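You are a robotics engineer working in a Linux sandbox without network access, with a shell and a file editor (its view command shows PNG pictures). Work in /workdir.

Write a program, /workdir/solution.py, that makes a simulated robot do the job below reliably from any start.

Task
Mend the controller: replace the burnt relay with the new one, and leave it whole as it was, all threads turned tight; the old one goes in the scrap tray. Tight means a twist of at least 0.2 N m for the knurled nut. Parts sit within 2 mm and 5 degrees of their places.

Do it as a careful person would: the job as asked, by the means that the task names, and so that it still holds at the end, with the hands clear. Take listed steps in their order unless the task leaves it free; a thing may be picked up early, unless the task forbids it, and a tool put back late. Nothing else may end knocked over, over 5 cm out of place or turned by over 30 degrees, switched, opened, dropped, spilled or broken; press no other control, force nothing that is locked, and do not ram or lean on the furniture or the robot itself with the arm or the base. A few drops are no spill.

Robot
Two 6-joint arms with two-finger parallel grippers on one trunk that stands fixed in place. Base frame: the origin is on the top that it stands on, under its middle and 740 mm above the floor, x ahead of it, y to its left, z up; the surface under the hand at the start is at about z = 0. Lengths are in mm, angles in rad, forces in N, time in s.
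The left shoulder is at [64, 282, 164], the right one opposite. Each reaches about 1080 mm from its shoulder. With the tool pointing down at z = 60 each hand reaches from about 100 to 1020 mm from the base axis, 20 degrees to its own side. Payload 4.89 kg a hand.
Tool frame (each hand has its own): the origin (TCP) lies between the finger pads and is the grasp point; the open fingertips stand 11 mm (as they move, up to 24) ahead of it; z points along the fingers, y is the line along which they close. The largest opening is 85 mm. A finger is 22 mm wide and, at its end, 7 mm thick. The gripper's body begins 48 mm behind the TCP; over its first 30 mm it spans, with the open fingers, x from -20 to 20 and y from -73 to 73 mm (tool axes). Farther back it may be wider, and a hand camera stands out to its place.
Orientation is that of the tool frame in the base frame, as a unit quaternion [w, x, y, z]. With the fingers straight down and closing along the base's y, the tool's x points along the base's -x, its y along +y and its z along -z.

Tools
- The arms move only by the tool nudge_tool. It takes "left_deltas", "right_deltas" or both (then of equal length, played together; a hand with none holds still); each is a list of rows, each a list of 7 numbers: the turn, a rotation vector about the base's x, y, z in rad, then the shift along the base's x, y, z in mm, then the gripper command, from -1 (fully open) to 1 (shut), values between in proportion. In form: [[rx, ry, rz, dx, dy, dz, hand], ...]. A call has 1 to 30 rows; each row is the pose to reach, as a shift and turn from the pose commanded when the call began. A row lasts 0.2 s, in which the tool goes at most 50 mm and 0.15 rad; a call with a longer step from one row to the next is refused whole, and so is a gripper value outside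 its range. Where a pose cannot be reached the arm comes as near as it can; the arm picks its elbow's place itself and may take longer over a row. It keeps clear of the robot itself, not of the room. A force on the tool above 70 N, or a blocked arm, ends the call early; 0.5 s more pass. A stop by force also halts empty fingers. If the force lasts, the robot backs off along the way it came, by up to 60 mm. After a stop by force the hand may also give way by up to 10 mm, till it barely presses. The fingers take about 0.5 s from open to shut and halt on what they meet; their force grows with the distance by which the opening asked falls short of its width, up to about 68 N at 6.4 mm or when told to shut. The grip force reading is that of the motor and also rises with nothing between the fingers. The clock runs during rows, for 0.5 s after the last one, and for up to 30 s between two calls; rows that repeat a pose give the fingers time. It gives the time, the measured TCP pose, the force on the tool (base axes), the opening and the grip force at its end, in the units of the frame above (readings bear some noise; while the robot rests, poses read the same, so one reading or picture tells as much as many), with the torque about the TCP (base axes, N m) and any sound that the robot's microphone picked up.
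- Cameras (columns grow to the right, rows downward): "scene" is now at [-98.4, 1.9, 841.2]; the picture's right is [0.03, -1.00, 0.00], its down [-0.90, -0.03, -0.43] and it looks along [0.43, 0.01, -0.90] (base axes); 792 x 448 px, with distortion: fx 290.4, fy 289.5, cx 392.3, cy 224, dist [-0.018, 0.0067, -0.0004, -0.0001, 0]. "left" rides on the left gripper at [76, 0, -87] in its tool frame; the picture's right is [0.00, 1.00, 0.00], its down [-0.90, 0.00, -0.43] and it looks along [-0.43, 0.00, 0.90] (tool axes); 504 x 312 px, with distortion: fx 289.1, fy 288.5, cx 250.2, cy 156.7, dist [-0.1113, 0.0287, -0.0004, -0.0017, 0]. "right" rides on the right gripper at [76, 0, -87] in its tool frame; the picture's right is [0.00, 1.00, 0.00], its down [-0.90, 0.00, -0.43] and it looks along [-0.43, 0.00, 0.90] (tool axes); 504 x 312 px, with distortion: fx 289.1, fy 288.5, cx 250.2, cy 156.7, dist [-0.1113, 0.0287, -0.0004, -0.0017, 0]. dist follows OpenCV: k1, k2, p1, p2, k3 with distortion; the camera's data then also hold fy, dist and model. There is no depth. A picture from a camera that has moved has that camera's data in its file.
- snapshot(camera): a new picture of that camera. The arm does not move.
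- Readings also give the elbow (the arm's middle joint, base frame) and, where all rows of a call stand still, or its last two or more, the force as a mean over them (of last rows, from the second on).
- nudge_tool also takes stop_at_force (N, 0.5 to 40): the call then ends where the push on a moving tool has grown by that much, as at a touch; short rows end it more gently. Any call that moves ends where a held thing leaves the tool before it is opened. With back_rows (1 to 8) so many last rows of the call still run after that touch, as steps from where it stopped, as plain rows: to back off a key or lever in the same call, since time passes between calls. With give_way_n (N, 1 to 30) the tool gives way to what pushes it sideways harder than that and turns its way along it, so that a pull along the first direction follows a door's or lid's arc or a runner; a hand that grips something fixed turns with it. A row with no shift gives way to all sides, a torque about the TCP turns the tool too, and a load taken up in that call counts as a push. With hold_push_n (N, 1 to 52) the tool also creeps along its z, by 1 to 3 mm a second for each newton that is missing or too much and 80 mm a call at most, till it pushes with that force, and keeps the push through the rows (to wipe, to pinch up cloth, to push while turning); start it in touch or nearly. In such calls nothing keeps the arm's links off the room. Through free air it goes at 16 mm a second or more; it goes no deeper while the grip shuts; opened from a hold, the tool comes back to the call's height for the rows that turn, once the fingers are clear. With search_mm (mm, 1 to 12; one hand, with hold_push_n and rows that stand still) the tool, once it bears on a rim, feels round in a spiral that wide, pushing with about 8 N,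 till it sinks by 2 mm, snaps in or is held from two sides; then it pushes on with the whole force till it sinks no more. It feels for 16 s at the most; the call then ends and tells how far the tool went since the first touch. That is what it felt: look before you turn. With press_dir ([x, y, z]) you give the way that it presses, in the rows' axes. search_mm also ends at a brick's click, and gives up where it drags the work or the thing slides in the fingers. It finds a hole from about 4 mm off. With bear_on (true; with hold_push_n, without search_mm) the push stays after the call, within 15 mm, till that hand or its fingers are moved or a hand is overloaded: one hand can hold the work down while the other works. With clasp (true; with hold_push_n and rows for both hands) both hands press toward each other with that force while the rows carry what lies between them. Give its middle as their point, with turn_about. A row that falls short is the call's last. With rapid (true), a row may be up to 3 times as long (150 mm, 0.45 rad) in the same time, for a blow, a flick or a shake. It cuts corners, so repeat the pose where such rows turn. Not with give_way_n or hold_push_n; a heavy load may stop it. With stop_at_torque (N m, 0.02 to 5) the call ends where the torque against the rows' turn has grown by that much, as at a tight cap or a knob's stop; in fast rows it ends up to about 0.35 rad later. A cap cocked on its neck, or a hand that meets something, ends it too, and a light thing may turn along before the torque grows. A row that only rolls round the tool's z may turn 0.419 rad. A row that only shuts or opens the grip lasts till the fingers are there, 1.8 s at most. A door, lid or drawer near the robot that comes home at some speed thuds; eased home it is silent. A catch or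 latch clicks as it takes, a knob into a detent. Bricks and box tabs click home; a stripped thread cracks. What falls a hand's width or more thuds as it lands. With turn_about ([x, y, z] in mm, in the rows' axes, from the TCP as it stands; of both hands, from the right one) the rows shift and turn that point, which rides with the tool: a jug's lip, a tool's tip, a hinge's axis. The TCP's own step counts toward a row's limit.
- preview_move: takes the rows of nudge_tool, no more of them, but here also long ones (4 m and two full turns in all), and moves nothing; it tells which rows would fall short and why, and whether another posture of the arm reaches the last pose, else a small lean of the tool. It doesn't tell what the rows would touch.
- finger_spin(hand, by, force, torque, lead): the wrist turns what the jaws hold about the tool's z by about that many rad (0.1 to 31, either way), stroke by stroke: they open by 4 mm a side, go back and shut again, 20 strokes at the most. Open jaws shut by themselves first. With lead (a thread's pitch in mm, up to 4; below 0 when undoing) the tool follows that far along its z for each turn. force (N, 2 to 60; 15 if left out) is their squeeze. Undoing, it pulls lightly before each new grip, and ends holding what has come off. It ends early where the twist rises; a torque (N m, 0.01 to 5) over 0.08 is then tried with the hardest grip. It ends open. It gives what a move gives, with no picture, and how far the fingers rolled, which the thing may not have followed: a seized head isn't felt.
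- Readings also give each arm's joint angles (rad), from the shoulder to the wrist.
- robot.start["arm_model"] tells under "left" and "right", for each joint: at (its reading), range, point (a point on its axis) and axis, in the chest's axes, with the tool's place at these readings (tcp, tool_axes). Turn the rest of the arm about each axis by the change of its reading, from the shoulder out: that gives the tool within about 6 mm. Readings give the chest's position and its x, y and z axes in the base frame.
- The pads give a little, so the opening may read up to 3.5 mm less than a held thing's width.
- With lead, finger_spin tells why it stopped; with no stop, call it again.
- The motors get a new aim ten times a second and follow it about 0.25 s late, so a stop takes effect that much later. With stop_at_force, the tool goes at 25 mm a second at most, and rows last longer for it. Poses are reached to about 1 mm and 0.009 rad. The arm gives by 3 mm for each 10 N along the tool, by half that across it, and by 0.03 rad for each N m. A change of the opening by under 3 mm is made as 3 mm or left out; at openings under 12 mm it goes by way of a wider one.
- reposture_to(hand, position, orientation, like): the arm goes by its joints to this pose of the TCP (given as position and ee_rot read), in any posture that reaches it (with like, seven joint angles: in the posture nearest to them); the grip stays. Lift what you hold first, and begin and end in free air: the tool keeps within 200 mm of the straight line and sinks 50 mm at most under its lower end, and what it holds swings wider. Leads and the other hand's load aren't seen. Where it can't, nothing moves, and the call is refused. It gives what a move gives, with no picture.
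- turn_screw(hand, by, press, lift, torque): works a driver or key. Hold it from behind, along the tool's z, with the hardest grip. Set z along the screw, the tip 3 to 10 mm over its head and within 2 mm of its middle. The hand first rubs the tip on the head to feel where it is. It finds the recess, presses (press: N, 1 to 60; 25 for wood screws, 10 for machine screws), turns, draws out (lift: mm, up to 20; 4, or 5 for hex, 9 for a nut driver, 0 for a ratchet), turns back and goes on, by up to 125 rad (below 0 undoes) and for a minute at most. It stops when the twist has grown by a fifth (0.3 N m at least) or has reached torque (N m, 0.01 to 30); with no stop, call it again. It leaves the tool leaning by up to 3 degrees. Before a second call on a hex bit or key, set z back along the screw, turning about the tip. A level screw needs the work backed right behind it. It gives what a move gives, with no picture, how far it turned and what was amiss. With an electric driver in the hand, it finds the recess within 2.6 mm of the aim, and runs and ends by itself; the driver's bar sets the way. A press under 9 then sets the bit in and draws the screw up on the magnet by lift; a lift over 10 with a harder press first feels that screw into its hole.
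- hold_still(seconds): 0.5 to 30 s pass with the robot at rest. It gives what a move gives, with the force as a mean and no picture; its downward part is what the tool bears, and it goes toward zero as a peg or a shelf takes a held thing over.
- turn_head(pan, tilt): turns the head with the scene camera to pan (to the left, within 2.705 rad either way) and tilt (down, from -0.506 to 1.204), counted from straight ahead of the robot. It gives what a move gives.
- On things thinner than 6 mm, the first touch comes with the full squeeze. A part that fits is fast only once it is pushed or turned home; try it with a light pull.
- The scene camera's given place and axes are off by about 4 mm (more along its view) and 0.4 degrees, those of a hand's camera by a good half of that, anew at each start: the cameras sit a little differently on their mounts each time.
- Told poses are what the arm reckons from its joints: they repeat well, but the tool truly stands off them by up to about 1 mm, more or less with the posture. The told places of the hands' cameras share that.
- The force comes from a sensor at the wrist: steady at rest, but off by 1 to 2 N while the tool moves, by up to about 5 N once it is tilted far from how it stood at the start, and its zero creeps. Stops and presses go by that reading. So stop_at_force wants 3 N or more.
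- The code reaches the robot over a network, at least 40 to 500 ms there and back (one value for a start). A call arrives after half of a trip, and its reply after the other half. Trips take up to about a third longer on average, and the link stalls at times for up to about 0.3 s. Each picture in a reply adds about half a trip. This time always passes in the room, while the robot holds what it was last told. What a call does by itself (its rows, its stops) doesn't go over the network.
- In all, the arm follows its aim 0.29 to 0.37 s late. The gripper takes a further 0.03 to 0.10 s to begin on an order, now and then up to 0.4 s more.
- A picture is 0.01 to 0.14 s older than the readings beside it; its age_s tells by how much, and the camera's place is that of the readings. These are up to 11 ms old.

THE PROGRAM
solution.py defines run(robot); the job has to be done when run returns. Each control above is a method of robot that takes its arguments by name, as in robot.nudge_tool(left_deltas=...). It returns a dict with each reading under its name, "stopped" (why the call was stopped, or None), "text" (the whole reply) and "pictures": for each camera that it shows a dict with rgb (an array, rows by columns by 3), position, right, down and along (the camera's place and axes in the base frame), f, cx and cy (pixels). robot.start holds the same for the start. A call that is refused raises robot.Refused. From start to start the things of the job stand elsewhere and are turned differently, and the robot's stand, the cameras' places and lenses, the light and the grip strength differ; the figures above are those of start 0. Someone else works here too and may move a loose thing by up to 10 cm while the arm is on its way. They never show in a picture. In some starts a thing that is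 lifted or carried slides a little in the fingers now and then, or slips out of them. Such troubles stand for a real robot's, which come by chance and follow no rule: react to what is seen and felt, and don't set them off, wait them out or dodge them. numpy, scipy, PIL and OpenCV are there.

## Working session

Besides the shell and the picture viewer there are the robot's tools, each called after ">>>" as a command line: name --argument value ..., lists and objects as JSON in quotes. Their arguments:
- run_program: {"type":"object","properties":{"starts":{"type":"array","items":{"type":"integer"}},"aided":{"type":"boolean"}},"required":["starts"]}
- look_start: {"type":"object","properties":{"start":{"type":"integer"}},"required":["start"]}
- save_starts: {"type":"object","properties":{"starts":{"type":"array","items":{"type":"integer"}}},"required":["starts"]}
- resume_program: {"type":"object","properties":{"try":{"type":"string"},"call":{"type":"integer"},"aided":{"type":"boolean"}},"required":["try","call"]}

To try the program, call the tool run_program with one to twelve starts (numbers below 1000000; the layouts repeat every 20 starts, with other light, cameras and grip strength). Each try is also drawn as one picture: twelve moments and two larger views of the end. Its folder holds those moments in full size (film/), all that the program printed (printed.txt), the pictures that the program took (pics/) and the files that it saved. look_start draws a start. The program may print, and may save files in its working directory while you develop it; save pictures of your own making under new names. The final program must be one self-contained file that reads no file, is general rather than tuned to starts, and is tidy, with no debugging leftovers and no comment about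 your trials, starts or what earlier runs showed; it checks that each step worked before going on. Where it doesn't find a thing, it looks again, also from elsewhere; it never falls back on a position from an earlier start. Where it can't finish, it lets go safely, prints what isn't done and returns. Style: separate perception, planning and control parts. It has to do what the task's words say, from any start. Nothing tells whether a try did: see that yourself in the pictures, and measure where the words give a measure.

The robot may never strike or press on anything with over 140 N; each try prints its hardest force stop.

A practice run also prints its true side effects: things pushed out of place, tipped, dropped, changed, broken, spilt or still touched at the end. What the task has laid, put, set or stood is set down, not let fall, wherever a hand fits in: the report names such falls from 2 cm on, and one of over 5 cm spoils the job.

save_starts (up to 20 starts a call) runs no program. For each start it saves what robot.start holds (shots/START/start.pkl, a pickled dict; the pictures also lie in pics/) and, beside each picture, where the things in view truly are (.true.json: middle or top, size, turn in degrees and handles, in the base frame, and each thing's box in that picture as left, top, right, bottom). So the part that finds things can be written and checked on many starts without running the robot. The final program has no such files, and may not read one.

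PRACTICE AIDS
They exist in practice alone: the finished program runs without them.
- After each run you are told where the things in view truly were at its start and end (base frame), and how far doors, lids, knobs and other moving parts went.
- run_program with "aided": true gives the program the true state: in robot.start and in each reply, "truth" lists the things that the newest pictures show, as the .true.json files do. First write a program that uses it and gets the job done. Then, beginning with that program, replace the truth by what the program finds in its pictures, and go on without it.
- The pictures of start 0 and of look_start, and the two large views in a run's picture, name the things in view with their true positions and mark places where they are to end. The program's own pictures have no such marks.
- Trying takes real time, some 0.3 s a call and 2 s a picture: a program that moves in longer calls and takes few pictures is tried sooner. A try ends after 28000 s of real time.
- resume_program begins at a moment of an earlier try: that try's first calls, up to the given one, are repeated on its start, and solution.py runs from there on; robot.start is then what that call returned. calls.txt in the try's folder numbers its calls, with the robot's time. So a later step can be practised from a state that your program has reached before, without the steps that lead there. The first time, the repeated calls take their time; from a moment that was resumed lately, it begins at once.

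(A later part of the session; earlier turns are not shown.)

>>> run_program --starts '[110,111,112,113,114,115,116,117,118,119]'

```text
start 110: the program ran to its end; ended at 908 s after 503 calls; force stops 0; side effects: none; picture: runs/049_start110/film.png
truly, at the start (base frame, mm): finned lid middle [270.0, 60.0, 56.0], turned -90.0 degrees; new relay middle [378.0, 42.0, 14.0], turned -159.0 degrees; knurled nut middle [270.0, 132.0, 78.0], turned -90.0 degrees; knurled nut middle [270.0, -12.0, 78.0], turned -90.0 degrees; scrap tray top [348.0, -167.0, 4.0], turned -107.0 degrees; parts bin middle [590.0, -305.0, 35.0], turned -91.0 degrees; heat sink middle [560.0, -306.0, 14.0], turned -91.0 degrees; heat sink middle [619.0, -305.0, 14.0], turned -92.0 degrees; leaflet middle [554.0, 131.0, 133.0], turned -95.0 degrees; capacitor middle [588.0, -429.0, 23.0], turned -87.0 degrees; capacitor middle [545.0, -428.0, 23.0], turned -88.0 degrees; parts bin middle [590.0, -450.0, 35.0], turned -88.0 degrees; capacitor middle [590.0, -474.0, 23.0], turned -88.0 degrees; capacitor middle [547.0, -474.0, 23.0], turned -90.0 degrees; scrap tray middle [348.0, -167.0, 11.0], turned -107.0 degrees; tray middle [990.0, 420.0, 71.0], turned 90.0 degrees
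truly, at the end (base frame, mm): finned lid middle [270.0, 60.0, 55.0], turned -90.0 degrees; knurled nut middle [270.0, 132.0, 78.0], turned -96.0 degrees; knurled nut middle [270.0, -12.0, 78.0], turned -141.0 degrees; burnt relay middle [348.0, -166.0, 21.0], turned -90.0 degrees; scrap tray top [348.0, -167.0, 4.0], turned -107.0 degrees; capacitor middle [547.0, -474.0, 23.0], turned -90.0 degrees; capacitor middle [545.0, -428.0, 23.0], turned -88.0 degrees; capacitor middle [590.0, -474.0, 23.0], turned -88.0 degrees; parts bin middle [590.0, -450.0, 35.0], turned -88.0 degrees; capacitor middle [588.0, -429.0, 23.0], turned -87.0 degrees; heat sink middle [560.0, -306.0, 14.0], turned -91.0 degrees; parts bin middle [590.0, -305.0, 35.0], turned -91.0 degrees; heat sink middle [619.0, -305.0, 14.0], turned -92.0 degrees
Trying again: the new relay slipped out of the fingers.
Trying again: the fingers did not get the new relay.
Trying again: the lid slipped out of the fingers.
Trying again: the bar slipped out of the fingers.
A nut is tight at 0.36 N m.
A nut is tight at 0.36 N m.
The relay is replaced and the controller is closed and tight.

start 111: the program ran to its end; ended at 952 s after 516 calls; force stops 0; side effects: none; picture: runs/049_start111/film.png
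truly, at the start (base frame, mm): finned lid middle [320.0, 110.0, 56.0], turned -90.0 degrees; new relay middle [416.0, 361.0, 14.0], turned -138.0 degrees; knurled nut middle [320.0, 182.0, 78.0], turned -90.0 degrees; knurled nut middle [320.0, 38.0, 78.0], turned -90.0 degrees; scrap tray top [447.0, -108.0, 4.0], turned -90.0 degrees; leaflet middle [609.0, 200.0, 133.0], turned -85.0 degrees; scrap tray middle [447.0, -108.0, 11.0], turned -90.0 degrees; heat sink middle [610.0, -256.0, 14.0], turned -91.0 degrees; parts bin middle [640.0, -255.0, 35.0], turned -91.0 degrees; heat sink middle [669.0, -255.0, 14.0], turned -92.0 degrees; capacitor middle [595.0, -378.0, 23.0], turned -88.0 degrees; capacitor middle [638.0, -378.0, 23.0], turned -87.0 degrees; parts bin middle [640.0, -400.0, 35.0], turned -88.0 degrees; capacitor middle [597.0, -424.0, 23.0], turned -90.0 degrees; controller base middle [320.0, 110.0, 44.0], turned -90.0 degrees; capacitor middle [640.0, -423.0, 23.0], turned -88.0 degrees
truly, at the end (base frame, mm): finned lid middle [320.0, 110.0, 55.0], turned -90.0 degrees; knurled nut middle [320.0, 182.0, 78.0], turned 80.0 degrees; knurled nut middle [320.0, 38.0, 78.0], turned -51.0 degrees; burnt relay middle [447.0, -107.0, 21.0], turned -89.0 degrees; scrap tray top [447.0, -108.0, 4.0], turned -90.0 degrees; capacitor middle [597.0, -424.0, 23.0], turned -90.0 degrees; capacitor middle [595.0, -378.0, 23.0], turned -88.0 degrees; capacitor middle [640.0, -423.0, 23.0], turned -88.0 degrees; parts bin middle [640.0, -400.0, 35.0], turned -88.0 degrees; capacitor middle [638.0, -378.0, 23.0], turned -87.0 degrees
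Trying again: the nut slipped out of the fingers.
A nut is tight at 0.38 N m.
A nut is tight at 0.38 N m.
The relay is replaced and the controller is closed and tight.

start 112: the program ran to its end; ended at 902 s after 544 calls; force stops 1, the hardest at 70 N; side effects: none; picture: runs/049_start112/film.png
truly, at the start (base frame, mm): finned lid middle [320.0, 60.0, 56.0], turned -90.0 degrees; new relay middle [347.0, 350.0, 14.0], turned -97.0 degrees; knurled nut middle [320.0, 132.0, 78.0], turned -90.0 degrees; knurled nut middle [320.0, -12.0, 78.0], turned -90.0 degrees; scrap tray top [313.0, -226.0, 4.0], turned -96.0 degrees; heat sink middle [610.0, -306.0, 14.0], turned -91.0 degrees; parts bin middle [640.0, -305.0, 35.0], turned -91.0 degrees; leaflet middle [631.0, 81.0, 133.0], turned -89.0 degrees; heat sink middle [669.0, -305.0, 14.0], turned -92.0 degrees; scrap tray middle [313.0, -226.0, 11.0], turned -96.0 degrees; capacitor middle [595.0, -428.0, 23.0], turned -88.0 degrees; capacitor middle [638.0, -429.0, 23.0], turned -87.0 degrees; parts bin middle [640.0, -450.0, 35.0], turned -88.0 degrees; capacitor middle [597.0, -474.0, 23.0], turned -90.0 degrees; capacitor middle [640.0, -474.0, 23.0], turned -88.0 degrees; controller base middle [320.0, 60.0, 44.0], turned -90.0 degrees
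truly, at the end (base frame, mm): finned lid middle [320.0, 59.0, 55.0], turned -90.0 degrees; knurled nut middle [320.0, 132.0, 78.0], turned -21.0 degrees; knurled nut middle [320.0, -12.0, 78.0], turned 86.0 degrees; burnt relay middle [314.0, -225.0, 21.0], turned -90.0 degrees; scrap tray top [313.0, -226.0, 4.0], turned -96.0 degrees; capacitor middle [597.0, -474.0, 23.0], turned -90.0 degrees; capacitor middle [595.0, -428.0, 23.0], turned -88.0 degrees; capacitor middle [640.0, -474.0, 23.0], turned -88.0 degrees; capacitor middle [638.0, -429.0, 23.0], turned -87.0 degrees; parts bin middle [640.0, -450.0, 35.0], turned -88.0 degrees; heat sink middle [610.0, -306.0, 14.0], turned -91.0 degrees; parts bin middle [640.0, -305.0, 35.0], turned -91.0 degrees
Trying again: the new relay slipped out of the fingers.
A nut is tight at 0.37 N m.
Trying again: the nut slipped out of the fingers.
A nut is tight at 0.36 N m.
The relay is replaced and the controller is closed and tight.

start 113: the program ran to its end; ended at 876 s after 421 calls; force stops 0; side effects: none; picture: runs/049_start113/film.png
truly, at the start (base frame, mm): finned lid middle [320.0, 110.0, 56.0], turned -90.0 degrees; new relay middle [412.0, 199.0, 14.0], turned 143.0 degrees; knurled nut middle [320.0, 182.0, 78.0], turned -90.0 degrees; knurled nut middle [320.0, 38.0, 78.0], turned -90.0 degrees; scrap tray top [344.0, -120.0, 4.0], turned -75.0 degrees; leaflet middle [597.0, 206.0, 133.0], turned -82.0 degrees; scrap tray middle [344.0, -120.0, 11.0], turned -75.0 degrees; controller base middle [320.0, 110.0, 44.0], turned -90.0 degrees; heat sink middle [610.0, -256.0, 14.0], turned -91.0 degrees; parts bin middle [640.0, -255.0, 35.0], turned -91.0 degrees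; heat sink middle [669.0, -255.0, 14.0], turned -92.0 degrees
truly, at the end (base frame, mm): finned lid middle [319.0, 111.0, 55.0], turned -90.0 degrees; knurled nut middle [320.0, 182.0, 78.0], turned -6.0 degrees; knurled nut middle [320.0, 38.0, 78.0], turned -57.0 degrees; burnt relay middle [344.0, -120.0, 21.0], turned -90.0 degrees; scrap tray top [344.0, -120.0, 4.0], turned -75.0 degrees; capacitor middle [597.0, -424.0, 23.0], turned -90.0 degrees; capacitor middle [595.0, -378.0, 23.0], turned -88.0 degrees; capacitor middle [640.0, -423.0, 23.0], turned -88.0 degrees; parts bin middle [640.0, -400.0, 35.0], turned -88.0 degrees; capacitor middle [638.0, -378.0, 23.0], turned -87.0 degrees; leaflet middle [597.0, 206.0, 133.0], turned -82.0 degrees
A nut is tight at 0.44 N m.
A nut is tight at 0.36 N m.
The relay is replaced and the controller is closed and tight.

start 114: the program ran to its end; ended at 799 s after 421 calls; force stops 0; side effects: none; picture: runs/049_start114/film.png
truly, at the start (base frame, mm): finned lid middle [220.0, 110.0, 56.0], turned -90.0 degrees; new relay middle [93.0, 168.0, 14.0], turned 162.0 degrees; knurled nut middle [220.0, 182.0, 78.0], turned -90.0 degrees; knurled nut middle [220.0, 38.0, 78.0], turned -90.0 degrees; scrap tray top [347.0, -118.0, 4.0], turned -117.0 degrees; parts bin middle [540.0, -255.0, 35.0], turned -91.0 degrees; heat sink middle [569.0, -255.0, 14.0], turned -92.0 degrees; heat sink middle [510.0, -256.0, 14.0], turned -91.0 degrees; scrap tray middle [347.0, -118.0, 11.0], turned -117.0 degrees; leaflet middle [503.0, 204.0, 133.0], turned -95.0 degrees; tray middle [940.0, 470.0, 71.0], turned 90.0 degrees; capacitor middle [538.0, -378.0, 23.0], turned -87.0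 degrees; capacitor middle [495.0, -378.0, 23.0], turned -88.0 degrees; parts bin middle [540.0, -400.0, 35.0], turned -88.0 degrees; capacitor middle [540.0, -423.0, 23.0], turned -88.0 degrees
truly, at the end (base frame, mm): finned lid middle [220.0, 110.0, 55.0], turned -90.0 degrees; knurled nut middle [220.0, 182.0, 78.0], turned 152.0 degrees; knurled nut middle [220.0, 38.0, 78.0], turned 164.0 degrees; burnt relay middle [347.0, -119.0, 21.0], turned -90.0 degrees; scrap tray top [347.0, -118.0, 4.0], turned -117.0 degrees; capacitor middle [497.0, -424.0, 23.0], turned -90.0 degrees; capacitor middle [540.0, -423.0, 23.0], turned -88.0 degrees; capacitor middle [495.0, -378.0, 23.0], turned -88.0 degrees; parts bin middle [540.0, -400.0, 35.0], turned -88.0 degrees; capacitor middle [538.0, -378.0, 23.0], turned -87.0 degrees; leaflet middle [503.0, 204.0, 133.0], turned -95.0 degrees; heat sink middle [510.0, -256.0, 14.0], turned -91.0 degrees; parts bin middle [540.0, -255.0, 35.0], turned -91.0 degrees
A nut is tight at 0.39 N m.
A nut is tight at 0.41 N m.
The relay is replaced and the controller is closed and tight.

start 115: the program ran to its end; ended at 843 s after 447 calls; force stops 0; side effects: none; picture: runs/049_start115/film.png
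truly, at the start (base frame, mm): finned lid middle [270.0, 110.0, 56.0], turned -90.0 degrees; new relay middle [164.0, 70.0, 14.0], turned -18.0 degrees; knurled nut middle [270.0, 182.0, 78.0], turned -90.0 degrees; knurled nut middle [270.0, 38.0, 78.0], turned -90.0 degrees; scrap tray top [361.0, -173.0, 4.0], turned -123.0 degrees; parts bin middle [590.0, -255.0, 35.0], turned -91.0 degrees; heat sink middle [560.0, -256.0, 14.0], turned -91.0 degrees; heat sink middle [619.0, -255.0, 14.0], turned -92.0 degrees; leaflet middle [567.0, 112.0, 133.0], turned -93.0 degrees; scrap tray middle [361.0, -173.0, 11.0], turned -123.0 degrees; capacitor middle [588.0, -379.0, 23.0], turned -87.0 degrees; capacitor middle [545.0, -378.0, 23.0], turned -88.0 degrees; parts bin middle [590.0, -400.0, 35.0], turned -88.0 degrees; capacitor middle [590.0, -424.0, 23.0], turned -88.0 degrees; capacitor middle [547.0, -424.0, 23.0], turned -90.0 degrees
truly, at the end (base frame, mm): finned lid middle [270.0, 109.0, 55.0], turned -90.0 degrees; knurled nut middle [270.0, 182.0, 78.0], turned 151.0 degrees; knurled nut middle [270.0, 38.0, 78.0], turned -31.0 degrees; burnt relay middle [361.0, -172.0, 21.0], turned -90.0 degrees; scrap tray top [361.0, -173.0, 4.0], turned -123.0 degrees; capacitor middle [547.0, -424.0, 23.0], turned -90.0 degrees; capacitor middle [545.0, -378.0, 23.0], turned -88.0 degrees; capacitor middle [590.0, -424.0, 23.0], turned -88.0 degrees; parts bin middle [590.0, -400.0, 35.0], turned -88.0 degrees; capacitor middle [588.0, -379.0, 23.0], turned -87.0 degrees; heat sink middle [560.0, -256.0, 14.0], turned -91.0 degrees
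A nut is tight at 0.38 N m.
A nut is tight at 0.46 N m.
The relay is replaced and the controller is closed and tight.

start 116: the program ran to its end; ended at 829 s after 466 calls; force stops 0; side effects: none; picture: runs/049_start116/film.png
truly, at the start (base frame, mm): finned lid middle [320.0, 110.0, 56.0], turned -90.0 degrees; new relay middle [200.0, 159.0, 14.0], turned -138.0 degrees; knurled nut middle [320.0, 182.0, 78.0], turned -90.0 degrees; knurled nut middle [320.0, 38.0, 78.0], turned -90.0 degrees; scrap tray top [429.0, -94.0, 4.0], turned -81.0 degrees; leaflet middle [620.0, 103.0, 133.0], turned -95.0 degrees; scrap tray middle [429.0, -94.0, 11.0], turned -81.0 degrees; heat sink middle [610.0, -256.0, 14.0], turned -91.0 degrees; parts bin middle [640.0, -255.0, 35.0], turned -91.0 degrees; heat sink middle [669.0, -255.0, 14.0], turned -92.0 degrees; controller base middle [320.0, 110.0, 44.0], turned -90.0 degrees
truly, at the end (base frame, mm): finned lid middle [321.0, 110.0, 55.0], turned -90.0 degrees; knurled nut middle [320.0, 182.0, 78.0], turned 84.0 degrees; knurled nut middle [320.0, 38.0, 78.0], turned -126.0 degrees; burnt relay middle [429.0, -94.0, 21.0], turned -90.0 degrees; scrap tray top [429.0, -94.0, 4.0], turned -81.0 degrees; capacitor middle [597.0, -424.0, 23.0], turned -90.0 degrees; capacitor middle [595.0, -378.0, 23.0], turned -88.0 degrees; capacitor middle [640.0, -423.0, 23.0], turned -88.0 degrees; parts bin middle [640.0, -400.0, 35.0], turned -88.0 degrees; capacitor middle [638.0, -378.0, 23.0], turned -87.0 degrees
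Trying again: the new relay slipped out of the fingers.
A nut is tight at 0.39 N m.
A nut is tight at 0.36 N m.
The relay is replaced and the controller is closed and tight.

start 117: the program ran to its end; ended at 870 s after 420 calls; force stops 0; side effects: none; picture: runs/049_start117/film.png
truly, at the start (base frame, mm): finned lid middle [320.0, 110.0, 56.0], turned -90.0 degrees; new relay middle [414.0, 236.0, 14.0], turned 144.0 degrees; knurled nut middle [320.0, 182.0, 78.0], turned -90.0 degrees; knurled nut middle [320.0, 38.0, 78.0], turned -90.0 degrees; scrap tray top [396.0, -141.0, 4.0], turned -58.0 degrees; leaflet middle [587.0, 63.0, 133.0], turned -91.0 degrees; heat sink middle [610.0, -256.0, 14.0], turned -91.0 degrees; parts bin middle [640.0, -255.0, 35.0], turned -91.0 degrees; scrap tray middle [396.0, -141.0, 11.0], turned -58.0 degrees; heat sink middle [669.0, -255.0, 14.0], turned -92.0 degrees; capacitor middle [595.0, -378.0, 23.0], turned -88.0 degrees; tray middle [1040.0, 470.0, 71.0], turned 90.0 degrees; capacitor middle [638.0, -378.0, 23.0], turned -87.0 degrees; parts bin middle [640.0, -400.0, 35.0], turned -88.0 degrees
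truly, at the end (base frame, mm): finned lid middle [319.0, 110.0, 55.0], turned -90.0 degrees; knurled nut middle [320.0, 182.0, 78.0], turned 63.0 degrees; knurled nut middle [320.0, 38.0, 78.0], turned -35.0 degrees; burnt relay middle [396.0, -142.0, 21.0], turned -90.0 degrees; scrap tray top [396.0, -141.0, 4.0], turned -58.0 degrees; capacitor middle [597.0, -424.0, 23.0], turned -90.0 degrees; capacitor middle [595.0, -378.0, 23.0], turned -88.0 degrees; capacitor middle [640.0, -423.0, 23.0], turned -88.0 degrees; parts bin middle [640.0, -400.0, 35.0], turned -88.0 degrees; capacitor middle [638.0, -378.0, 23.0], turned -87.0 degrees
A nut is tight at 0.38 N m.
A nut is tight at 0.49 N m.
The relay is replaced and the controller is closed and tight.

start 118: the program ran to its end; ended at 734 s after 419 calls; force stops 0; side effects: none; picture: runs/049_start118/film.png
truly, at the start (base frame, mm): finned lid middle [270.0, 10.0, 56.0], turned -90.0 degrees; new relay middle [379.0, 95.0, 14.0], turned 175.0 degrees; knurled nut middle [270.0, 82.0, 78.0], turned -90.0 degrees; knurled nut middle [270.0, -62.0, 78.0], turned -90.0 degrees; scrap tray top [346.0, -263.0, 4.0], turned -63.0 degrees; leaflet middle [547.0, 73.0, 133.0], turned -87.0 degrees; heat sink middle [560.0, -356.0, 14.0], turned -91.0 degrees; parts bin middle [590.0, -355.0, 35.0], turned -91.0 degrees; heat sink middle [619.0, -355.0, 14.0], turned -92.0 degrees; capacitor middle [545.0, -478.0, 23.0], turned -88.0 degrees; capacitor middle [588.0, -478.0, 23.0], turned -87.0 degrees; parts bin middle [590.0, -500.0, 35.0], turned -88.0 degrees; capacitor middle [547.0, -524.0, 23.0], turned -90.0 degrees; scrap tray middle [346.0, -263.0, 11.0], turned -63.0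 degrees; capacitor middle [590.0, -523.0, 23.0], turned -88.0 degrees; controller base middle [270.0, 10.0, 44.0], turned -90.0 degrees
truly, at the end (base frame, mm): finned lid middle [269.0, 10.0, 55.0], turned -90.0 degrees; knurled nut middle [270.0, 82.0, 78.0], turned -10.0 degrees; knurled nut middle [270.0, -62.0, 78.0], turned -166.0 degrees; burnt relay middle [346.0, -263.0, 21.0], turned -90.0 degrees; scrap tray top [346.0, -263.0, 4.0], turned -63.0 degrees; capacitor middle [547.0, -524.0, 23.0], turned -90.0 degrees; capacitor middle [545.0, -478.0, 23.0], turned -88.0 degrees; capacitor middle [590.0, -523.0, 23.0], turned -88.0 degrees; capacitor middle [588.0, -478.0, 23.0], turned -87.0 degrees; parts bin middle [590.0, -500.0, 35.0], turned -88.0 degrees; heat sink middle [560.0, -356.0, 14.0], turned -91.0 degrees; parts bin middle [590.0, -355.0, 35.0], turned -91.0 degrees; heat sink middle [619.0, -355.0, 14.0], turned -92.0 degrees; scrap tray middle [346.0, -263.0, 11.0], turned -63.0 degrees
A nut is tight at 0.40 N m.
A nut is tight at 0.42 N m.
The relay is replaced and the controller is closed and tight.

start 119: the program ran to its end; ended at 976 s after 439 calls; force stops 0; side effects: none; picture: runs/049_start119/film.png
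truly, at the start (base frame, mm): finned lid middle [320.0, 110.0, 56.0], turned -90.0 degrees; new relay middle [436.0, 91.0, 14.0], turned 97.0 degrees; knurled nut middle [320.0, 182.0, 78.0], turned -90.0 degrees; knurled nut middle [320.0, 38.0, 78.0], turned -90.0 degrees; scrap tray top [437.0, -113.0, 4.0], turned -86.0 degrees; leaflet middle [632.0, 59.0, 133.0], turned -92.0 degrees; scrap tray middle [437.0, -113.0, 11.0], turned -86.0 degrees; heat sink middle [610.0, -256.0, 14.0], turned -91.0 degrees; parts bin middle [640.0, -255.0, 35.0], turned -91.0 degrees; heat sink middle [669.0, -255.0, 14.0], turned -92.0 degrees; capacitor middle [595.0, -378.0, 23.0], turned -88.0 degrees; capacitor middle [638.0, -379.0, 23.0], turned -87.0 degrees; parts bin middle [640.0, -400.0, 35.0], turned -88.0 degrees; controller base middle [320.0, 110.0, 44.0], turned -90.0 degrees; capacitor middle [597.0, -424.0, 23.0], turned -90.0 degrees; capacitor middle [640.0, -424.0, 23.0], turned -88.0 degrees
truly, at the end (base frame, mm): finned lid middle [320.0, 110.0, 55.0], turned -90.0 degrees; knurled nut middle [320.0, 182.0, 78.0], turned -133.0 degrees; knurled nut middle [320.0, 38.0, 78.0], turned -40.0 degrees; burnt relay middle [438.0, -112.0, 21.0], turned -90.0 degrees; scrap tray top [437.0, -113.0, 4.0], turned -86.0 degrees; capacitor middle [597.0, -424.0, 23.0], turned -90.0 degrees; capacitor middle [595.0, -378.0, 23.0], turned -88.0 degrees; capacitor middle [640.0, -424.0, 23.0], turned -88.0 degrees; parts bin middle [640.0, -400.0, 35.0], turned -88.0 degrees; capacitor middle [638.0, -379.0, 23.0], turned -87.0 degrees
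Trying again: the lid slipped out of the fingers.
A nut is tight at 0.41 N m.
A nut is tight at 0.45 N m.
The relay is replaced and the controller is closed and tight.
```

View /workdir/runs/049_start112/film.png

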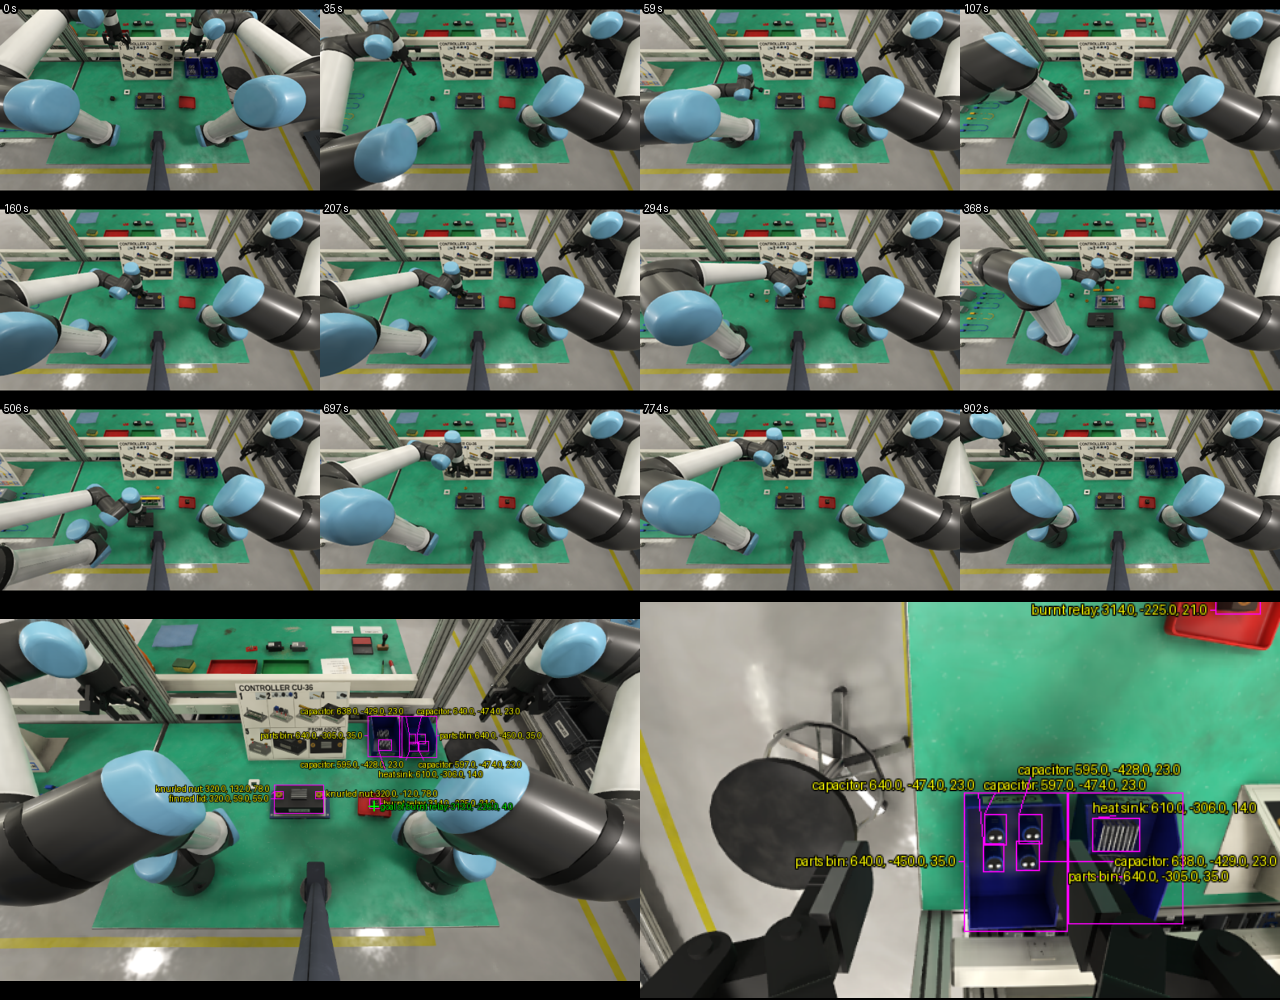

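View /workdir/runs/049_start110/film.png

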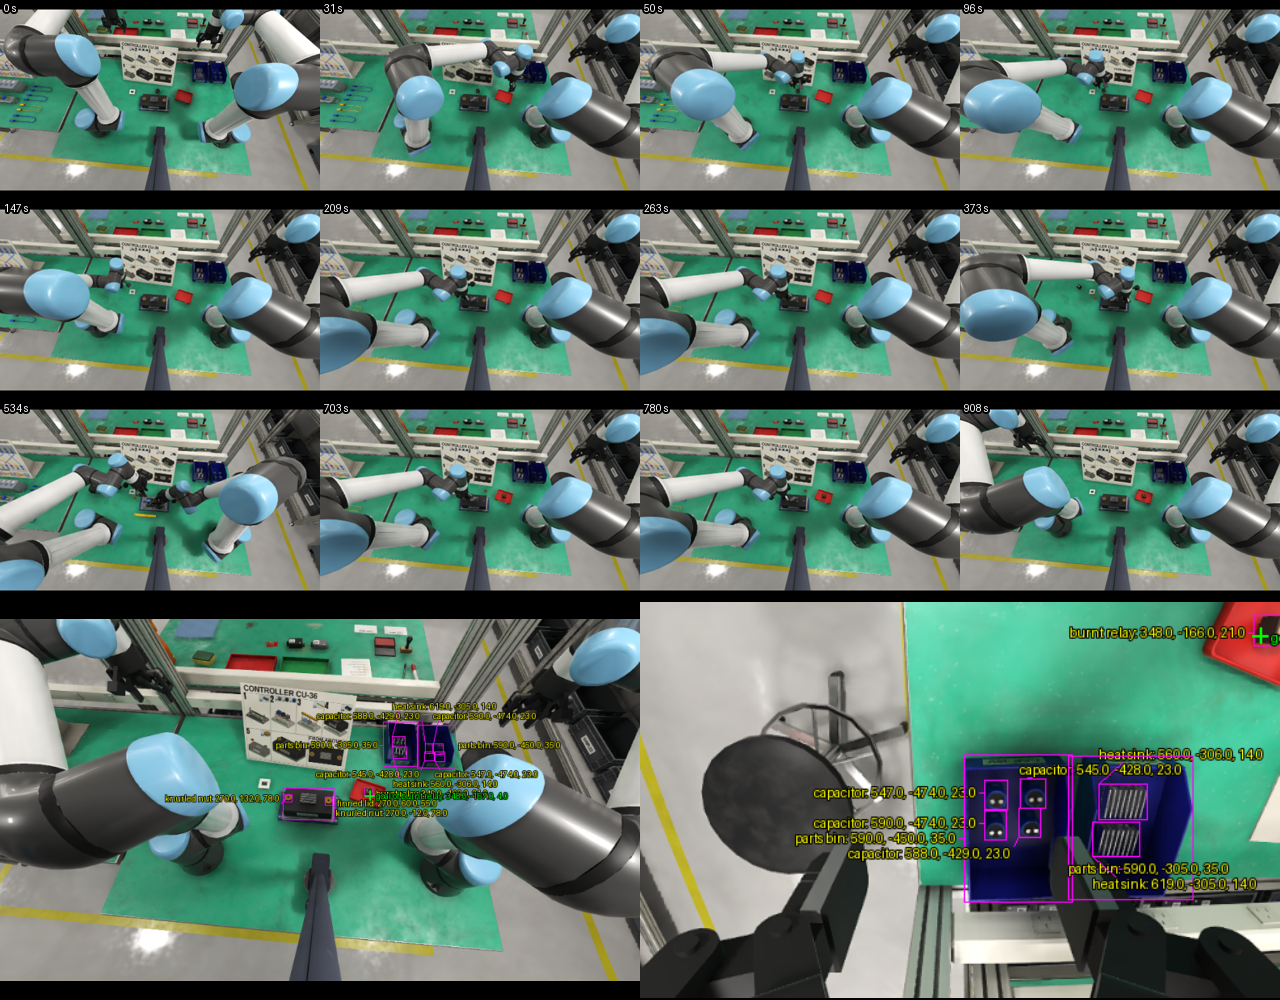

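```bash
cd /workdir && grep -v -E "nudge_tool$|preview_move$|snapshot$" runs/049_start112/calls.txt | head; ls runs/049_start112/pics | wc -l; ls runs/049_start112/pics | tr '\n' ' ' | cut -c1-3000; echo; cat dev/src/h_job.py
```

```text
365 625.6 s finger_spin
527 881.5 s finger_spin
184
000_left.json 000_left.png 000_right.json 000_right.png 000_scene.json 000_scene.png 004_scene.json 004_scene.png 008_left.json 008_left.png 010_left.json 010_left.png 013_left.json 013_left.png 015_left.json 015_left.png 017_left.json 017_left.png 021_left.json 021_left.png 025_left.json 025_left.png 027_scene.json 027_scene.png 031_left.json 031_left.png 034_left.json 034_left.png 040_left.json 040_left.png 051_left.json 051_left.png 054_left.json 054_left.png 058_left.json 058_left.png 061_left.json 061_left.png 065_left.json 065_left.png 069_left.json 069_left.png 072_left.json 072_left.png 076_left.json 076_left.png 081_left.json 081_left.png 087_left.json 087_left.png 097_left.json 097_left.png 101_left.json 101_left.png 144_left.json 144_left.png 150_left.json 150_left.png 160_left.json 160_left.png 201_left.json 201_left.png 206_left.json 206_left.png 214_left.json 214_left.png 218_left.json 218_left.png 223_left.json 223_left.png 231_left.json 231_left.png 235_left.json 235_left.png 240_left.json 240_left.png 248_left.json 248_left.png 250_left.json 250_left.png 263_left.json 263_left.png 275_left.json 275_left.png 284_left.json 284_left.png 286_left.json 286_left.png 289_left.json 289_left.png 292_left.json 292_left.png 297_left.json 297_left.png 300_left.json 300_left.png 319_left.json 319_left.png 322_left.json 322_left.png 325_left.json 325_left.png 330_left.json 330_left.png 333_left.json 333_left.png 340_left.json 340_left.png 343_left.json 343_left.png 349_left.json 349_left.png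 352_left.json 352_left.png 359_left.json 359_left.png 362_left.json 362_left.png 367_left.json 367_left.png 372_left.json 372_left.png 416_left.json 416_left.png 419_left.json 419_left.png 424_left.json 424_left.png 430_left.json 430_left.png 433_left.json 433_left.png 436_left.json 436_left.png 440_left.json 440_left.png 446_left.json 446_left.png 451_left.json 451_left.png 460_left.json 460_left.png 463_left.json 463_left.png 467_left.json 467_left.png 470_left.json 470_left.png 476_left.json 476_left.png 482_left.json 482_left.png 490_left.json 490_left.png 494_left.json 494_left.png 497_left.json 497_left.png 500_left.json 500_left.png 506_left.json 506_left.png 511_left.json 511_left.png 520_left.json 520_left.png 524_left.json 524_left.png 527_left.json 527_left.png 530_left.json 530_left.png 533_left.json 533_left.png 538_left.json 538_left.png 541_left.json 541_left.png 588_left.json 588_left.png 591_left.json 591_left.png 593_left.json 593_left.png 

# ======================================================================================
# The job
# ======================================================================================

WANTED_TWIST, ENOUGH_TWIST = 0.36, 0.27     # N m
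HOLDING_FORCE = 40.0
NUDGES = [np.eye(4), *(shift(*step) for step in circle(0.9, count=6)), turn(z=0.7 * DEG), turn(z=-0.7 * DEG),
          *(shift(*step) for step in circle(1.8, count=8))]


class Repair(Worker):

    def __init__(self, robot):
        self.nuts = [make_nut(y) for y in STUD_YS]
        self.lid, self.bar, self.tray = make_lid(), make_bar(), make_tray()
        self.relays = [make_relay("old relay", shift(0, y, RELAY_SEAT)) for y in SOCKET_YS]
        self.new, self.burnt = make_relay("new relay"), None
        super().__init__(robot, [*self.nuts, self.lid, self.bar, self.tray, *self.relays, self.new])
        self.bench.carve(View(robot.start["pictures"]["scene"]))

    def steps(self):
        return [("survey the controller", self.survey),
                ("stand the new relay on its pins", partial(self.stand_up, self.new)),
                *[("take off a nut", partial(self.take_off_nut, nut)) for nut in self.nuts],
                ("take off the lid", partial(self.take_off, self.lid)),
                ("take off the bar", partial(self.take_off, self.bar)),
                ("find the burnt relay", self.find_burnt_relay),
                ("put the burnt relay in the tray", self.scrap_burnt_relay),
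                ("plug in the new relay", self.plug_in_new_relay),
                ("put the bar back", partial(self.put_back, self.bar)),
                ("put the lid back", partial(self.put_back, self.lid)),
                *[("screw a nut tight", partial(self.screw_on, nut)) for nut in self.nuts],
                ("check the work", self.inspect)]

    @property
    def controller(self):
        return self.bench.controller

    def survey(self):
        """Find the controller, the tray and free mat, and learn from the lid how the left camera sits."""
        view = self.overview()
        rough = find_controller(view)
        for place in corners((300, 450), (0, 200, -200), [0]):
            if rough is None and (view := self.look_over(place)):
                rough = find_controller(view)
        if rough is None:
            raise Lost("the controller cannot be found")
        self.place_controller(rough)
        self.spot(view, self.tray, place_of(rough), 450)

        views = []
        self.travel(self.left, rough @ shift(z=220) @ DOWN, 44)
        for yaw, height, back in ((-150, 190, -25), (-90, 200, 25), (0, 150, -25), (90, 150, 15), (90, 220, 10)):
            tool = rough @ shift(z=height) @ turn(z=yaw * DEG) @ DOWN @ shift(x=back)
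            if self.left.arm.suits(tool):
                self.left.go(tool, rest=2)
                views.append(self.left.look())
        guesses = [rough] + [guess for guess in map(find_controller, views) if guess is not None]
        error, pose, share = max((fit_camera_mount(views, CLOSED, guess) for guess in guesses),
                                 key=lambda entry: entry[2])
        if share < 0.8:
            raise Trouble("the controller does not look as expected")
        self.left.mount_error = self.left.mount_error @ error
        self.place_controller(pose)
        for view in views:
            self.bench.carve(view.corrected(error))
        self.search(self.tray)
        self.look_from(lookouts(carried(pose, (0, 300, 0)), TALLEST + 30), [self.left])

    def place_controller(self, pose):
        self.bench.controller = pose
        self.bench.explain(pose, OPEN_CONTROLLER[0], 14)
        for part in self.bench.parts:
            if part.fitted:
                part.pose = pose @ part.seat

    def measure_base(self):
        """The open base has some play in its nest: see where it stands now. Gives the view."""
        hand = self.left
        self.travel(hand, self.nearest(self.controller @ shift(z=135) @ turn(z=yaw) @ ACROSS @ shift(x=-12)
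                                       for yaw in (0, np.pi)), 85)
        view = self.look(hand)
        pose, share = fit([view], BOARD, self.controller, LEVEL, reaches=(6, 3, 1.5))
        if share < 0.55:
            raise Trouble("the controller's board is not where it should be")
        self.place_controller(pose)
        return view

    def nearest(self, tools):
        """Of these poses, the one that the left wrist has to turn least for."""
        arm = self.left.arm
        return min(tools, key=lambda tool: abs(arm.roll(tool) - arm.roll(self.left.aim)) + 9 * (not arm.suits(tool)))

    @staticmethod
    def refine(view, part, pose):
        pose, share = fit([view], part.outlines, pose, LEVEL, reaches=(4, 3, 2, 1.5))
        if share < 0.55:
            raise Trouble(f"the {part.name} is not where it should be")
        part.pose = pose

    # ---- the nuts

    def over_nut(self, place, end):
        """The tool on a nut at that place, with the wrist wound up to one end (1 or -1) of its turn."""
        arm = self.left.arm
        tool = shift(*place) @ shift(z=fingertip(NUT_WIDTH) - NUT_BITE) @ DOWN
        return tool @ turn(z=arm.roll(tool) - end * arm.roll_limit)

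    def wind_to(self, end):
        """The turn that takes the left wrist to one end (1 or -1)."""
        return end * self.left.arm.roll_limit - self.left.arm.roll(self.left.aim)

    def reach_for_nut(self, nut, end):
        hand = self.left
        self.travel(hand, shift(z=45) @ self.over_nut(place_of(nut.pose), end), NUT_WIDTH + 11)
        view, pose = self.look(hand), nut.pose
        if nut.fitted and pose[2, 3] > NUT_SEAT + 0.5:
            on_stud = [self.controller @ nut.seat @ shift(z=z) for z in (0, 3.5, 7)]
            pose, _ = best_fit([view], nut.outlines, on_stud, (0, 0, 3, 0, 0, 0), reaches=(4, 3, 2))
        self.refine(view, nut, pose)
        tool = self.over_nut(place_of(nut.pose), end)
        hand.settle(shift(z=16) @ tool, speed=150)
        if hand.feel(tool):
            raise Trouble("the fingers met something beside the nut")
        hand.settle(tool)

    def take_off_nut(self, nut):
        if nut.fitted:
            self.unscrew(nut)
            self.set_aside(self.left)

    def unscrew(self, nut):
        """Turn stroke by stroke, with a light tug after each, till the nut comes off in the hand."""
        hand = self.left
        self.reach_for_nut(nut, -1)
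        for stroke in range(12):
            slack = hand.force[2]
            hand.set_opening(NUT_WIDTH - 8 if stroke < 8 else 0)
            if abs(hand.opening - NUT_WIDTH) > 3:
                raise Trouble("the fingers did not get the nut")
            angle = self.wind_to(1)
            rise = min(THREAD_PITCH * angle / (2 * np.pi), STUD_TOP + 7 - nut.pose[2, 3])
            nut.pose = shift(z=rise) @ nut.pose
            hand.roll(angle, rise, then=(2, 2, 2))
            if hand.force[2] > slack - 2.5:
                nut.pose = shift(z=2) @ nut.pose
                self.note_load(hand, nut)
                hand.move(shift(z=4) @ hand.aim, speed=20, rest=2)
                if hand.force[2] > slack - 2.5:
                    nut.fitted = False
                    return
                hand.load, nut.pose = None, shift(z=-2) @ nut.pose
                hand.move(shift(z=-4) @ hand.aim, speed=20)
            hand.move(shift(z=-2) @ hand.aim)
            hand.set_opening(NUT_WIDTH + 11)
            hand.roll(self.wind_to(-1), then=(0, 0))
        raise Trouble("the nut does not come off")

    def screw_on(self, nut):
        hand = self.left
        if nut.fitted:
            self.reach_for_nut(nut, 1)
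        else:
            self.start_nut(nut)
        for _ in range(9):
            hand.set_opening(NUT_WIDTH + 11)
            hand.roll(self.wind_to(1))
            hand.set_opening(NUT_WIDTH - 3.5)
            angle = self.wind_to(-1)
            sink = min(-THREAD_PITCH * angle / (2 * np.pi), nut.pose[2, 3] - NUT_SEAT)
            nut.pose = shift(z=-sink) @ nut.pose
            if hand.roll(angle, -sink, stop_at_torque=0.15) and nut.pose[2, 3] < NUT_SEAT + 2:
                break
        hand.set_opening(NUT_WIDTH + 11)
        hand.roll(-hand.arm.roll(hand.aim))
        self.link.call("finger_spin", hand=hand.side, by=12, force=25, torque=ENOUGH_TWIST, lead=THREAD_PITCH)
        twist = self.tighten()
        hand.go(shift(z=45) @ hand.aim, speed=150, rest=1)
        if twist < ENOUGH_TWIST:
            raise Trouble("the nut did not come tight")
        seat = self.controller @ nut.seat
        self.refine(self.look(hand), nut, seat)
        if gap(nut.pose, seat)[0] > 2:
            raise Trouble("the nut is not down on the lid")
        print(f"A nut is tight at {twist:.2f} N m.")

    def tighten(self):
        """Turn the nut on in small steps with the hardest grip. Gives the most twist that it has borne steadily."""
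        hand = self.left
        slack, twists, most = hand.twist, [], 0.0
        hand.set_opening(0)
        while most < WANTED_TWIST and len(twists) < 45:
            hand.roll(-2 * DEG)
            twists.append(hand.twist - slack)
            most = max(most, sum(twists[-4:]) / 4)
        hand.set_opening(NUT_WIDTH + 11)
        return most

    def start_nut(self, nut):
        """Set the nut on its stud and give it a first turn; a tug tells whether it has caught."""
        hand = self.left
        self.fetch(nut)
        perch = self.controller @ shift(*nut.seat[:2, 3], STUD_TOP + 7)
        self.travel(hand, shift(z=14) @ self.over_nut(place_of(perch), 1))
        for offset in np.r_[np.zeros((1, 3)), circle(1.2, count=4)]:
            self.check_grip(hand)
            if length(hand.load_pose[:2, 3]) > 3.5 or abs(hand.load_pose[2, 2]) < np.cos(5 * DEG):
                break
            target = moved_to(self.over_nut(place_of(perch), 1) @ hand.load_pose, place_of(perch) + offset)
            tool = target @ inv(hand.load_pose)
            hand.settle(shift(z=3) @ tool)
            slack = hand.force[2]
            hand.feel(shift(z=-4) @ tool, 4, speed=5)
            hand.go(shift(z=-1.5) @ hand.aim)
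            angle = self.wind_to(-1)
            hand.roll(angle, THREAD_PITCH * angle / (2 * np.pi), then=(3.5, 3.5, 3.5), axis=place_of(target))
            if hand.force[2] < slack - 2.5:
                hand.go(shift(z=-2) @ hand.aim)
                nut.fitted, nut.pose, hand.load = True, shift(z=-1.5) @ target, None
                hand.set_opening(NUT_WIDTH + 11)
                hand.settle(self.over_nut(place_of(nut.pose), -1))
                return
            hand.go(shift(z=10) @ hand.aim)
            hand.roll(self.wind_to(1))
        raise Trouble("the nut does not catch its thread")

    # ---- the lid and the bar

    def grip_in_place(self, part):
        """Close the left hand on a part that sits in the controller."""
        def best_grasp():
            return self.nearest(tool for _, tool in grasps_from_above(part, part.grips[:1]))

        self.travel(self.left, best_grasp() @ shift(z=-HOVER), part.opening_for(best_grasp()))
        self.refine(self.look(self.left), part, part.pose)
        self.grasp(self.left, part, best_grasp())

    def take_off(self, part):
        if part.fitted:
            self.grip_in_place(part)
            self.lift(self.left)
            self.set_aside(self.left)

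    def put_back(self, part):
        if part.fitted:
            return
        hand = self.left
        self.fetch(part)
        seat = self.controller @ part.seat
        clear = shift(z=STUD_TOP + 12 - part.lowest(seat))
        self.travel(hand, clear @ seat @ inv(hand.load_pose))
        if not self.thread_on_studs(seat):
            hand.feel(clear @ seat @ inv(hand.load_pose), 15)
            self.set_aside(hand)
            self.measure_base()
            raise Trouble(f"the {part.name} does not go over the studs")
        self.leave_seated(seat)

    def thread_on_studs(self, seat):
        """Lower the held part till its holes have gone over the studs; True if it gets to its seat."""
        hand = self.left
        tips = STUD_TOP - seat[2, 3] - hand.load.hole_mouth
        for nudge in NUDGES:
            self.check_grip(hand)
            tool = seat @ nudge @ inv(hand.load_pose)
            hand.settle(shift(z=max(hand.aim[2, 3] - tool[2, 3], tips + 3)) @ tool)
            if hand.feel(shift(z=tips + 2) @ tool):
                return False
            if not hand.feel(shift(z=tips - 3) @ tool, 4, speed=4) or hand.pose[2, 3] < tool[2, 3] + tips - 2:
                hand.feel(shift(z=-3) @ tool, 14, speed=10)
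                if hand.pose[2, 3] < tool[2, 3] + 0.28 * tips:
                    return True
            hand.settle(shift(z=tips + 8) @ tool, speed=25)
        return False

    def leave_seated(self, seat):
        """Let go of the part and see that it stays in its seat. Gives the view."""
        part = self.left.load
        part.fallen = True
        self.release(self.left, seat)
        view = self.look(self.left)
        pose, share = fit([view], part.outlines, seat, LEVEL, reaches=(4, 3, 2, 1.5))
        if share < 0.6 or np.greater(gap(pose, seat), (2, 3 * DEG)).any():
            raise Trouble(f"the {part.name} does not seem to sit right")
        part.pose, part.fitted, part.fallen = pose, True, False
        return view

    # ---- the relays

    def find_burnt_relay(self):
        self.burnt, self.new.seat = find_burnt(self.measure_base(), self.relays)
        if self.burnt is None:
            raise Trouble("none of the relays looks burnt")

    def is_in_tray(self, part):
        return np.less(abs(place_of(inv(self.tray.pose) @ part.pose)), (36, 50, 18)).all()

    def scrap_burnt_relay(self):
        relay = self.burnt
        if relay.fitted:
            self.pull_burnt_relay()
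        if not self.is_in_tray(relay):
            self.lay_in_tray(self.take(relay))
        view = self.look_over(place_of(self.tray.pose)) or self.overview()
        if not sees_in_tray(view, self.tray, relay):
            self.search(self.tray)
            relay.fallen = True
            raise Trouble("the burnt relay does not show in the tray")

    def lay_in_tray(self, hand):
        part, tray = hand.load, self.tray
        for _ in range(4):
            places = [(cost, part.resting(attitude, *tray.pose[:2, 3], TRAY_FLOOR) @ inv(hand.load_pose))
                      for cost, attitude in yawed(laid_flat(part, hand.pose, hand.load_pose))]
            tool = self.choose(hand, places, part)
            if tool is None:
                break
            place = tool @ hand.load_pose
            self.travel(hand, shift(z=OVER_PLACE) @ tool)
            if sees_tray(self.check_grip(hand), tray):
                return self.set_down(hand, place)
            view = self.look_from(lookouts(place_of(tray.pose), 130), [hand])
            if view is None or not self.spot(view, tray, place_of(tray.pose), 150):
                break
        self.set_aside(hand)
        self.search(tray)
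        raise Trouble(f"the {part.name} could not be taken to the tray")

    def pull_burnt_relay(self):
        """Pull with the left hand while the right one holds the base down; they lean apart."""
        hand, relay = self.left, self.burnt
        self.measure_base()
        here = self.controller @ shift(y=relay.seat[1, 3])
        pull = here @ shift(0, 2.5, 48.5) @ turn(x=-21 * DEG) @ turn(z=np.pi) @ ACROSS @ shift(z=-17)
        self.travel(hand, pull @ shift(z=-130), relay.size[0] + 8)
        with self.base_held_down(here) as press:
            hand.settle(pull @ shift(z=-28), speed=150)
            if hand.feel(pull):
                raise Trouble("the fingers met something beside the burnt relay")
            slack = hand.force[2]
            self.close_on(hand, relay)
            for _ in range(25):
                press()
                hand.move(shift(z=3) @ hand.aim, speed=8, rest=2)
                strain = slack - hand.force[2]
                if strain < 4 and hand.pose[2, 3] > pull[2, 3] + 9:
                    relay.fitted = False
                    return
                if strain > 58:
                    break
            raise Trouble("the burnt relay does not come out")

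    @contextlib.contextmanager
    def base_held_down(self, here):
        """The right hand's open fingers, astride the relays, press on the board beside this socket.

        Gives a function that renews the push.
        """
        def press():
            for _ in range(4):
                missing = HOLDING_FORCE - (right.force[2] - slack)
                if missing > 4:
                    right.move(shift(z=-missing / 3) @ right.aim, speed=12, rest=2)
            if gap(right.pose, hold)[0] > 7:
                raise Trouble("the right hand has slid off the base")

        left, right = self.left, self.right
        hold = here @ shift(0, -16, BOARD_Z) @ turn(x=34 * DEG) @ ACROSS @ shift(-11, 0, -fingertip(63))
        way_in = [shift(*(back * here[:3, 1] + up * UP)) @ hold for back, up in ((-110, 130), (-30, 60), (-6, 25))]
        self.travel(right, way_in[0], 63, alone=False)
        try:
            right.go(*way_in, speed=120, rest=2)
            slack = right.force[2]
            if not right.lower_onto(hold, 5) or right.pose[2, 3] - hold[2, 3] > 5:
                raise Trouble("the right hand does not find the base")
            press()
            yield press
        finally:
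            self.relax(left)
            right.move(way_in[-1], speed=60, rest=3)
            right.go(*way_in[::-1], speed=120)
            left.go(shift(z=32) @ left.aim, shift(z=32) @ left.aim @ shift(z=-25), speed=80)

    def stand_up(self, relay):
        """Find the relay and tip it over, a quarter turn at a time, till it is seen to stand on its pins."""
        hand = self.left
        for _ in range(6):
            self.recover(relay)
            if stands(relay):
                return
            self.fetch(relay, relay_grasps)
            tipped = turn(*-hand.pose[:3, 1] * np.pi / 2) @ hand.pose @ hand.load_pose
            self.set_aside(hand, None if stands(relay) else levelled(tipped), relay_grasps)
        raise Trouble(f"the {relay.name} cannot be stood up")

    def plug_in_new_relay(self):
        relay = self.new
        self.measure_base()
        seat = self.controller @ relay.seat
        if relay.fitted:
            self.grip_in_place(relay)
            relay.fitted = False
            home = self.press_home(seat @ inv(self.left.load_pose))
        else:
            self.stand_up(relay)
            self.fetch(relay, relay_grasps)
            if not stands(relay):
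                raise Trouble("the new relay has been knocked over")
            home = self.insert(seat)
        if not home:
            raise Trouble("the new relay does not go into its socket")
        self.leave_seated(seat)
        self.measure_base()

    def insert(self, seat):
        hand = self.left
        self.travel(hand, shift(z=48) @ seat @ inv(hand.load_pose))
        self.check_grip(hand)
        if hand.feel(shift(z=14) @ seat @ inv(hand.load_pose)):
            return False
        for nudge in NUDGES:
            tool = seat @ nudge @ inv(hand.load_pose)
            hand.settle(shift(z=14) @ tool)
            if self.press_home(tool):
                return True
        return False

    def press_home(self, tool):
        """Push the held relay down to its seat; True if two of snap, depth and a light pull say so."""
        hand = self.left
        slack = hand.force[2]
        hand.feel(tool, 6, speed=6)
        if hand.pose[2, 3] - tool[2, 3] > 10:
            return False
        snapped, enough = False, 54.0
        for _ in range(16):
            push = hand.force[2] - slack
            if self.link.heard("snap"):
                snapped, enough = True, np.clip(push + 9, 28, enough)
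            if push > enough:
                break
            hand.go(shift(z=-2.5) @ hand.aim, speed=8, rest=2)
        home = hand.pose
        hand.go(shift(z=2) @ home, speed=25, rest=2)
        signs = [snapped, home[2, 3] - tool[2, 3] < 1.2, hand.force[2] < slack - 2.5]
        hand.go(shift(z=-4) @ home, home, speed=15)
        return sum(signs) > 1

    # ---- mishaps and the end

    def recover(self, part):
        """Find a loose part, and lay it level on the mat unless it has dropped into place."""
        for _ in range(5):
            self.search(part)
            if not part.fallen or self.dropped_into_place(part):
                part.fallen = False
                return
            spot = place_of(inv(self.controller) @ part.pose)
            if part in self.nuts and min(np.hypot(spot[0], spot[1] - y) for y in STUD_YS) < 2:
                self.unscrew(part)
            self.set_aside(self.take(part))
        raise Trouble(f"the {part.name} does not come to lie level")

    def dropped_into_place(self, part):
        if part in self.nuts or part.seat is None:
            return False
        off = inv(self.controller @ part.seat) @ part.pose
        end_for_end = part in (self.bar, self.burnt) and off[1, 1] < 0
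        part.fitted = (length(off[:2, 3]) < 2.5 and off[2, 3] < 2 + part.legs
                       and length(turn_of(off @ turn(z=np.pi * end_for_end))) < 3 / max(part.size) + DEG)
        return part.fitted or part is self.burnt and self.is_in_tray(part)

    def tidy_up(self):
        self.empty_hands()
        for part in self.bench.parts:
            if part.fallen:
                self.recover(part)

    def inspect(self):
        self.scrap_burnt_relay()
        self.travel(self.left, self.controller @ shift(z=200) @ DOWN, 85)
        pose, share = fit([self.left.look()], CLOSED, self.controller, LEVEL, reaches=(3, 2, 1.5))
        if share < 0.6 or np.greater(gap(pose, self.controller), (2.5, 3 * DEG)).any():
            raise Trouble("the controller does not look as it did")

    def withdraw(self):
        """Set down what is still held and take the hands clear of the work."""
        for action in (self.empty_hands, self.back_off, partial(self.rest, self.right), partial(self.rest, self.left)):
            with contextlib.suppress(Trouble):
                action()


def attempt(repair, step):
    """Do a step, starting it afresh from how things then lie when something goes wrong."""
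    patience = 10
    while True:
        try:
            repair.tidy_up()
            return step()
        except Trouble as trouble:
            repair.blame(trouble)
            with contextlib.suppress(Trouble):
                repair.back_off()
            patience -= 5 if isinstance(trouble, Lost) else 1
            if patience <= 0:
                raise
            print(f"Trying again: {trouble}.")


def run(robot):
    repair = Repair(robot)
    steps = repair.steps()
    try:
        while steps:
            attempt(repair, steps[0][1])
            steps.pop(0)
    except Trouble as trouble:
        print(f"Giving up: {trouble}. Not done: {'; '.join(name for name, _ in steps)}.")
    else:
        print("The relay is replaced and the controller is closed and tight.")
    repair.withdraw()
```

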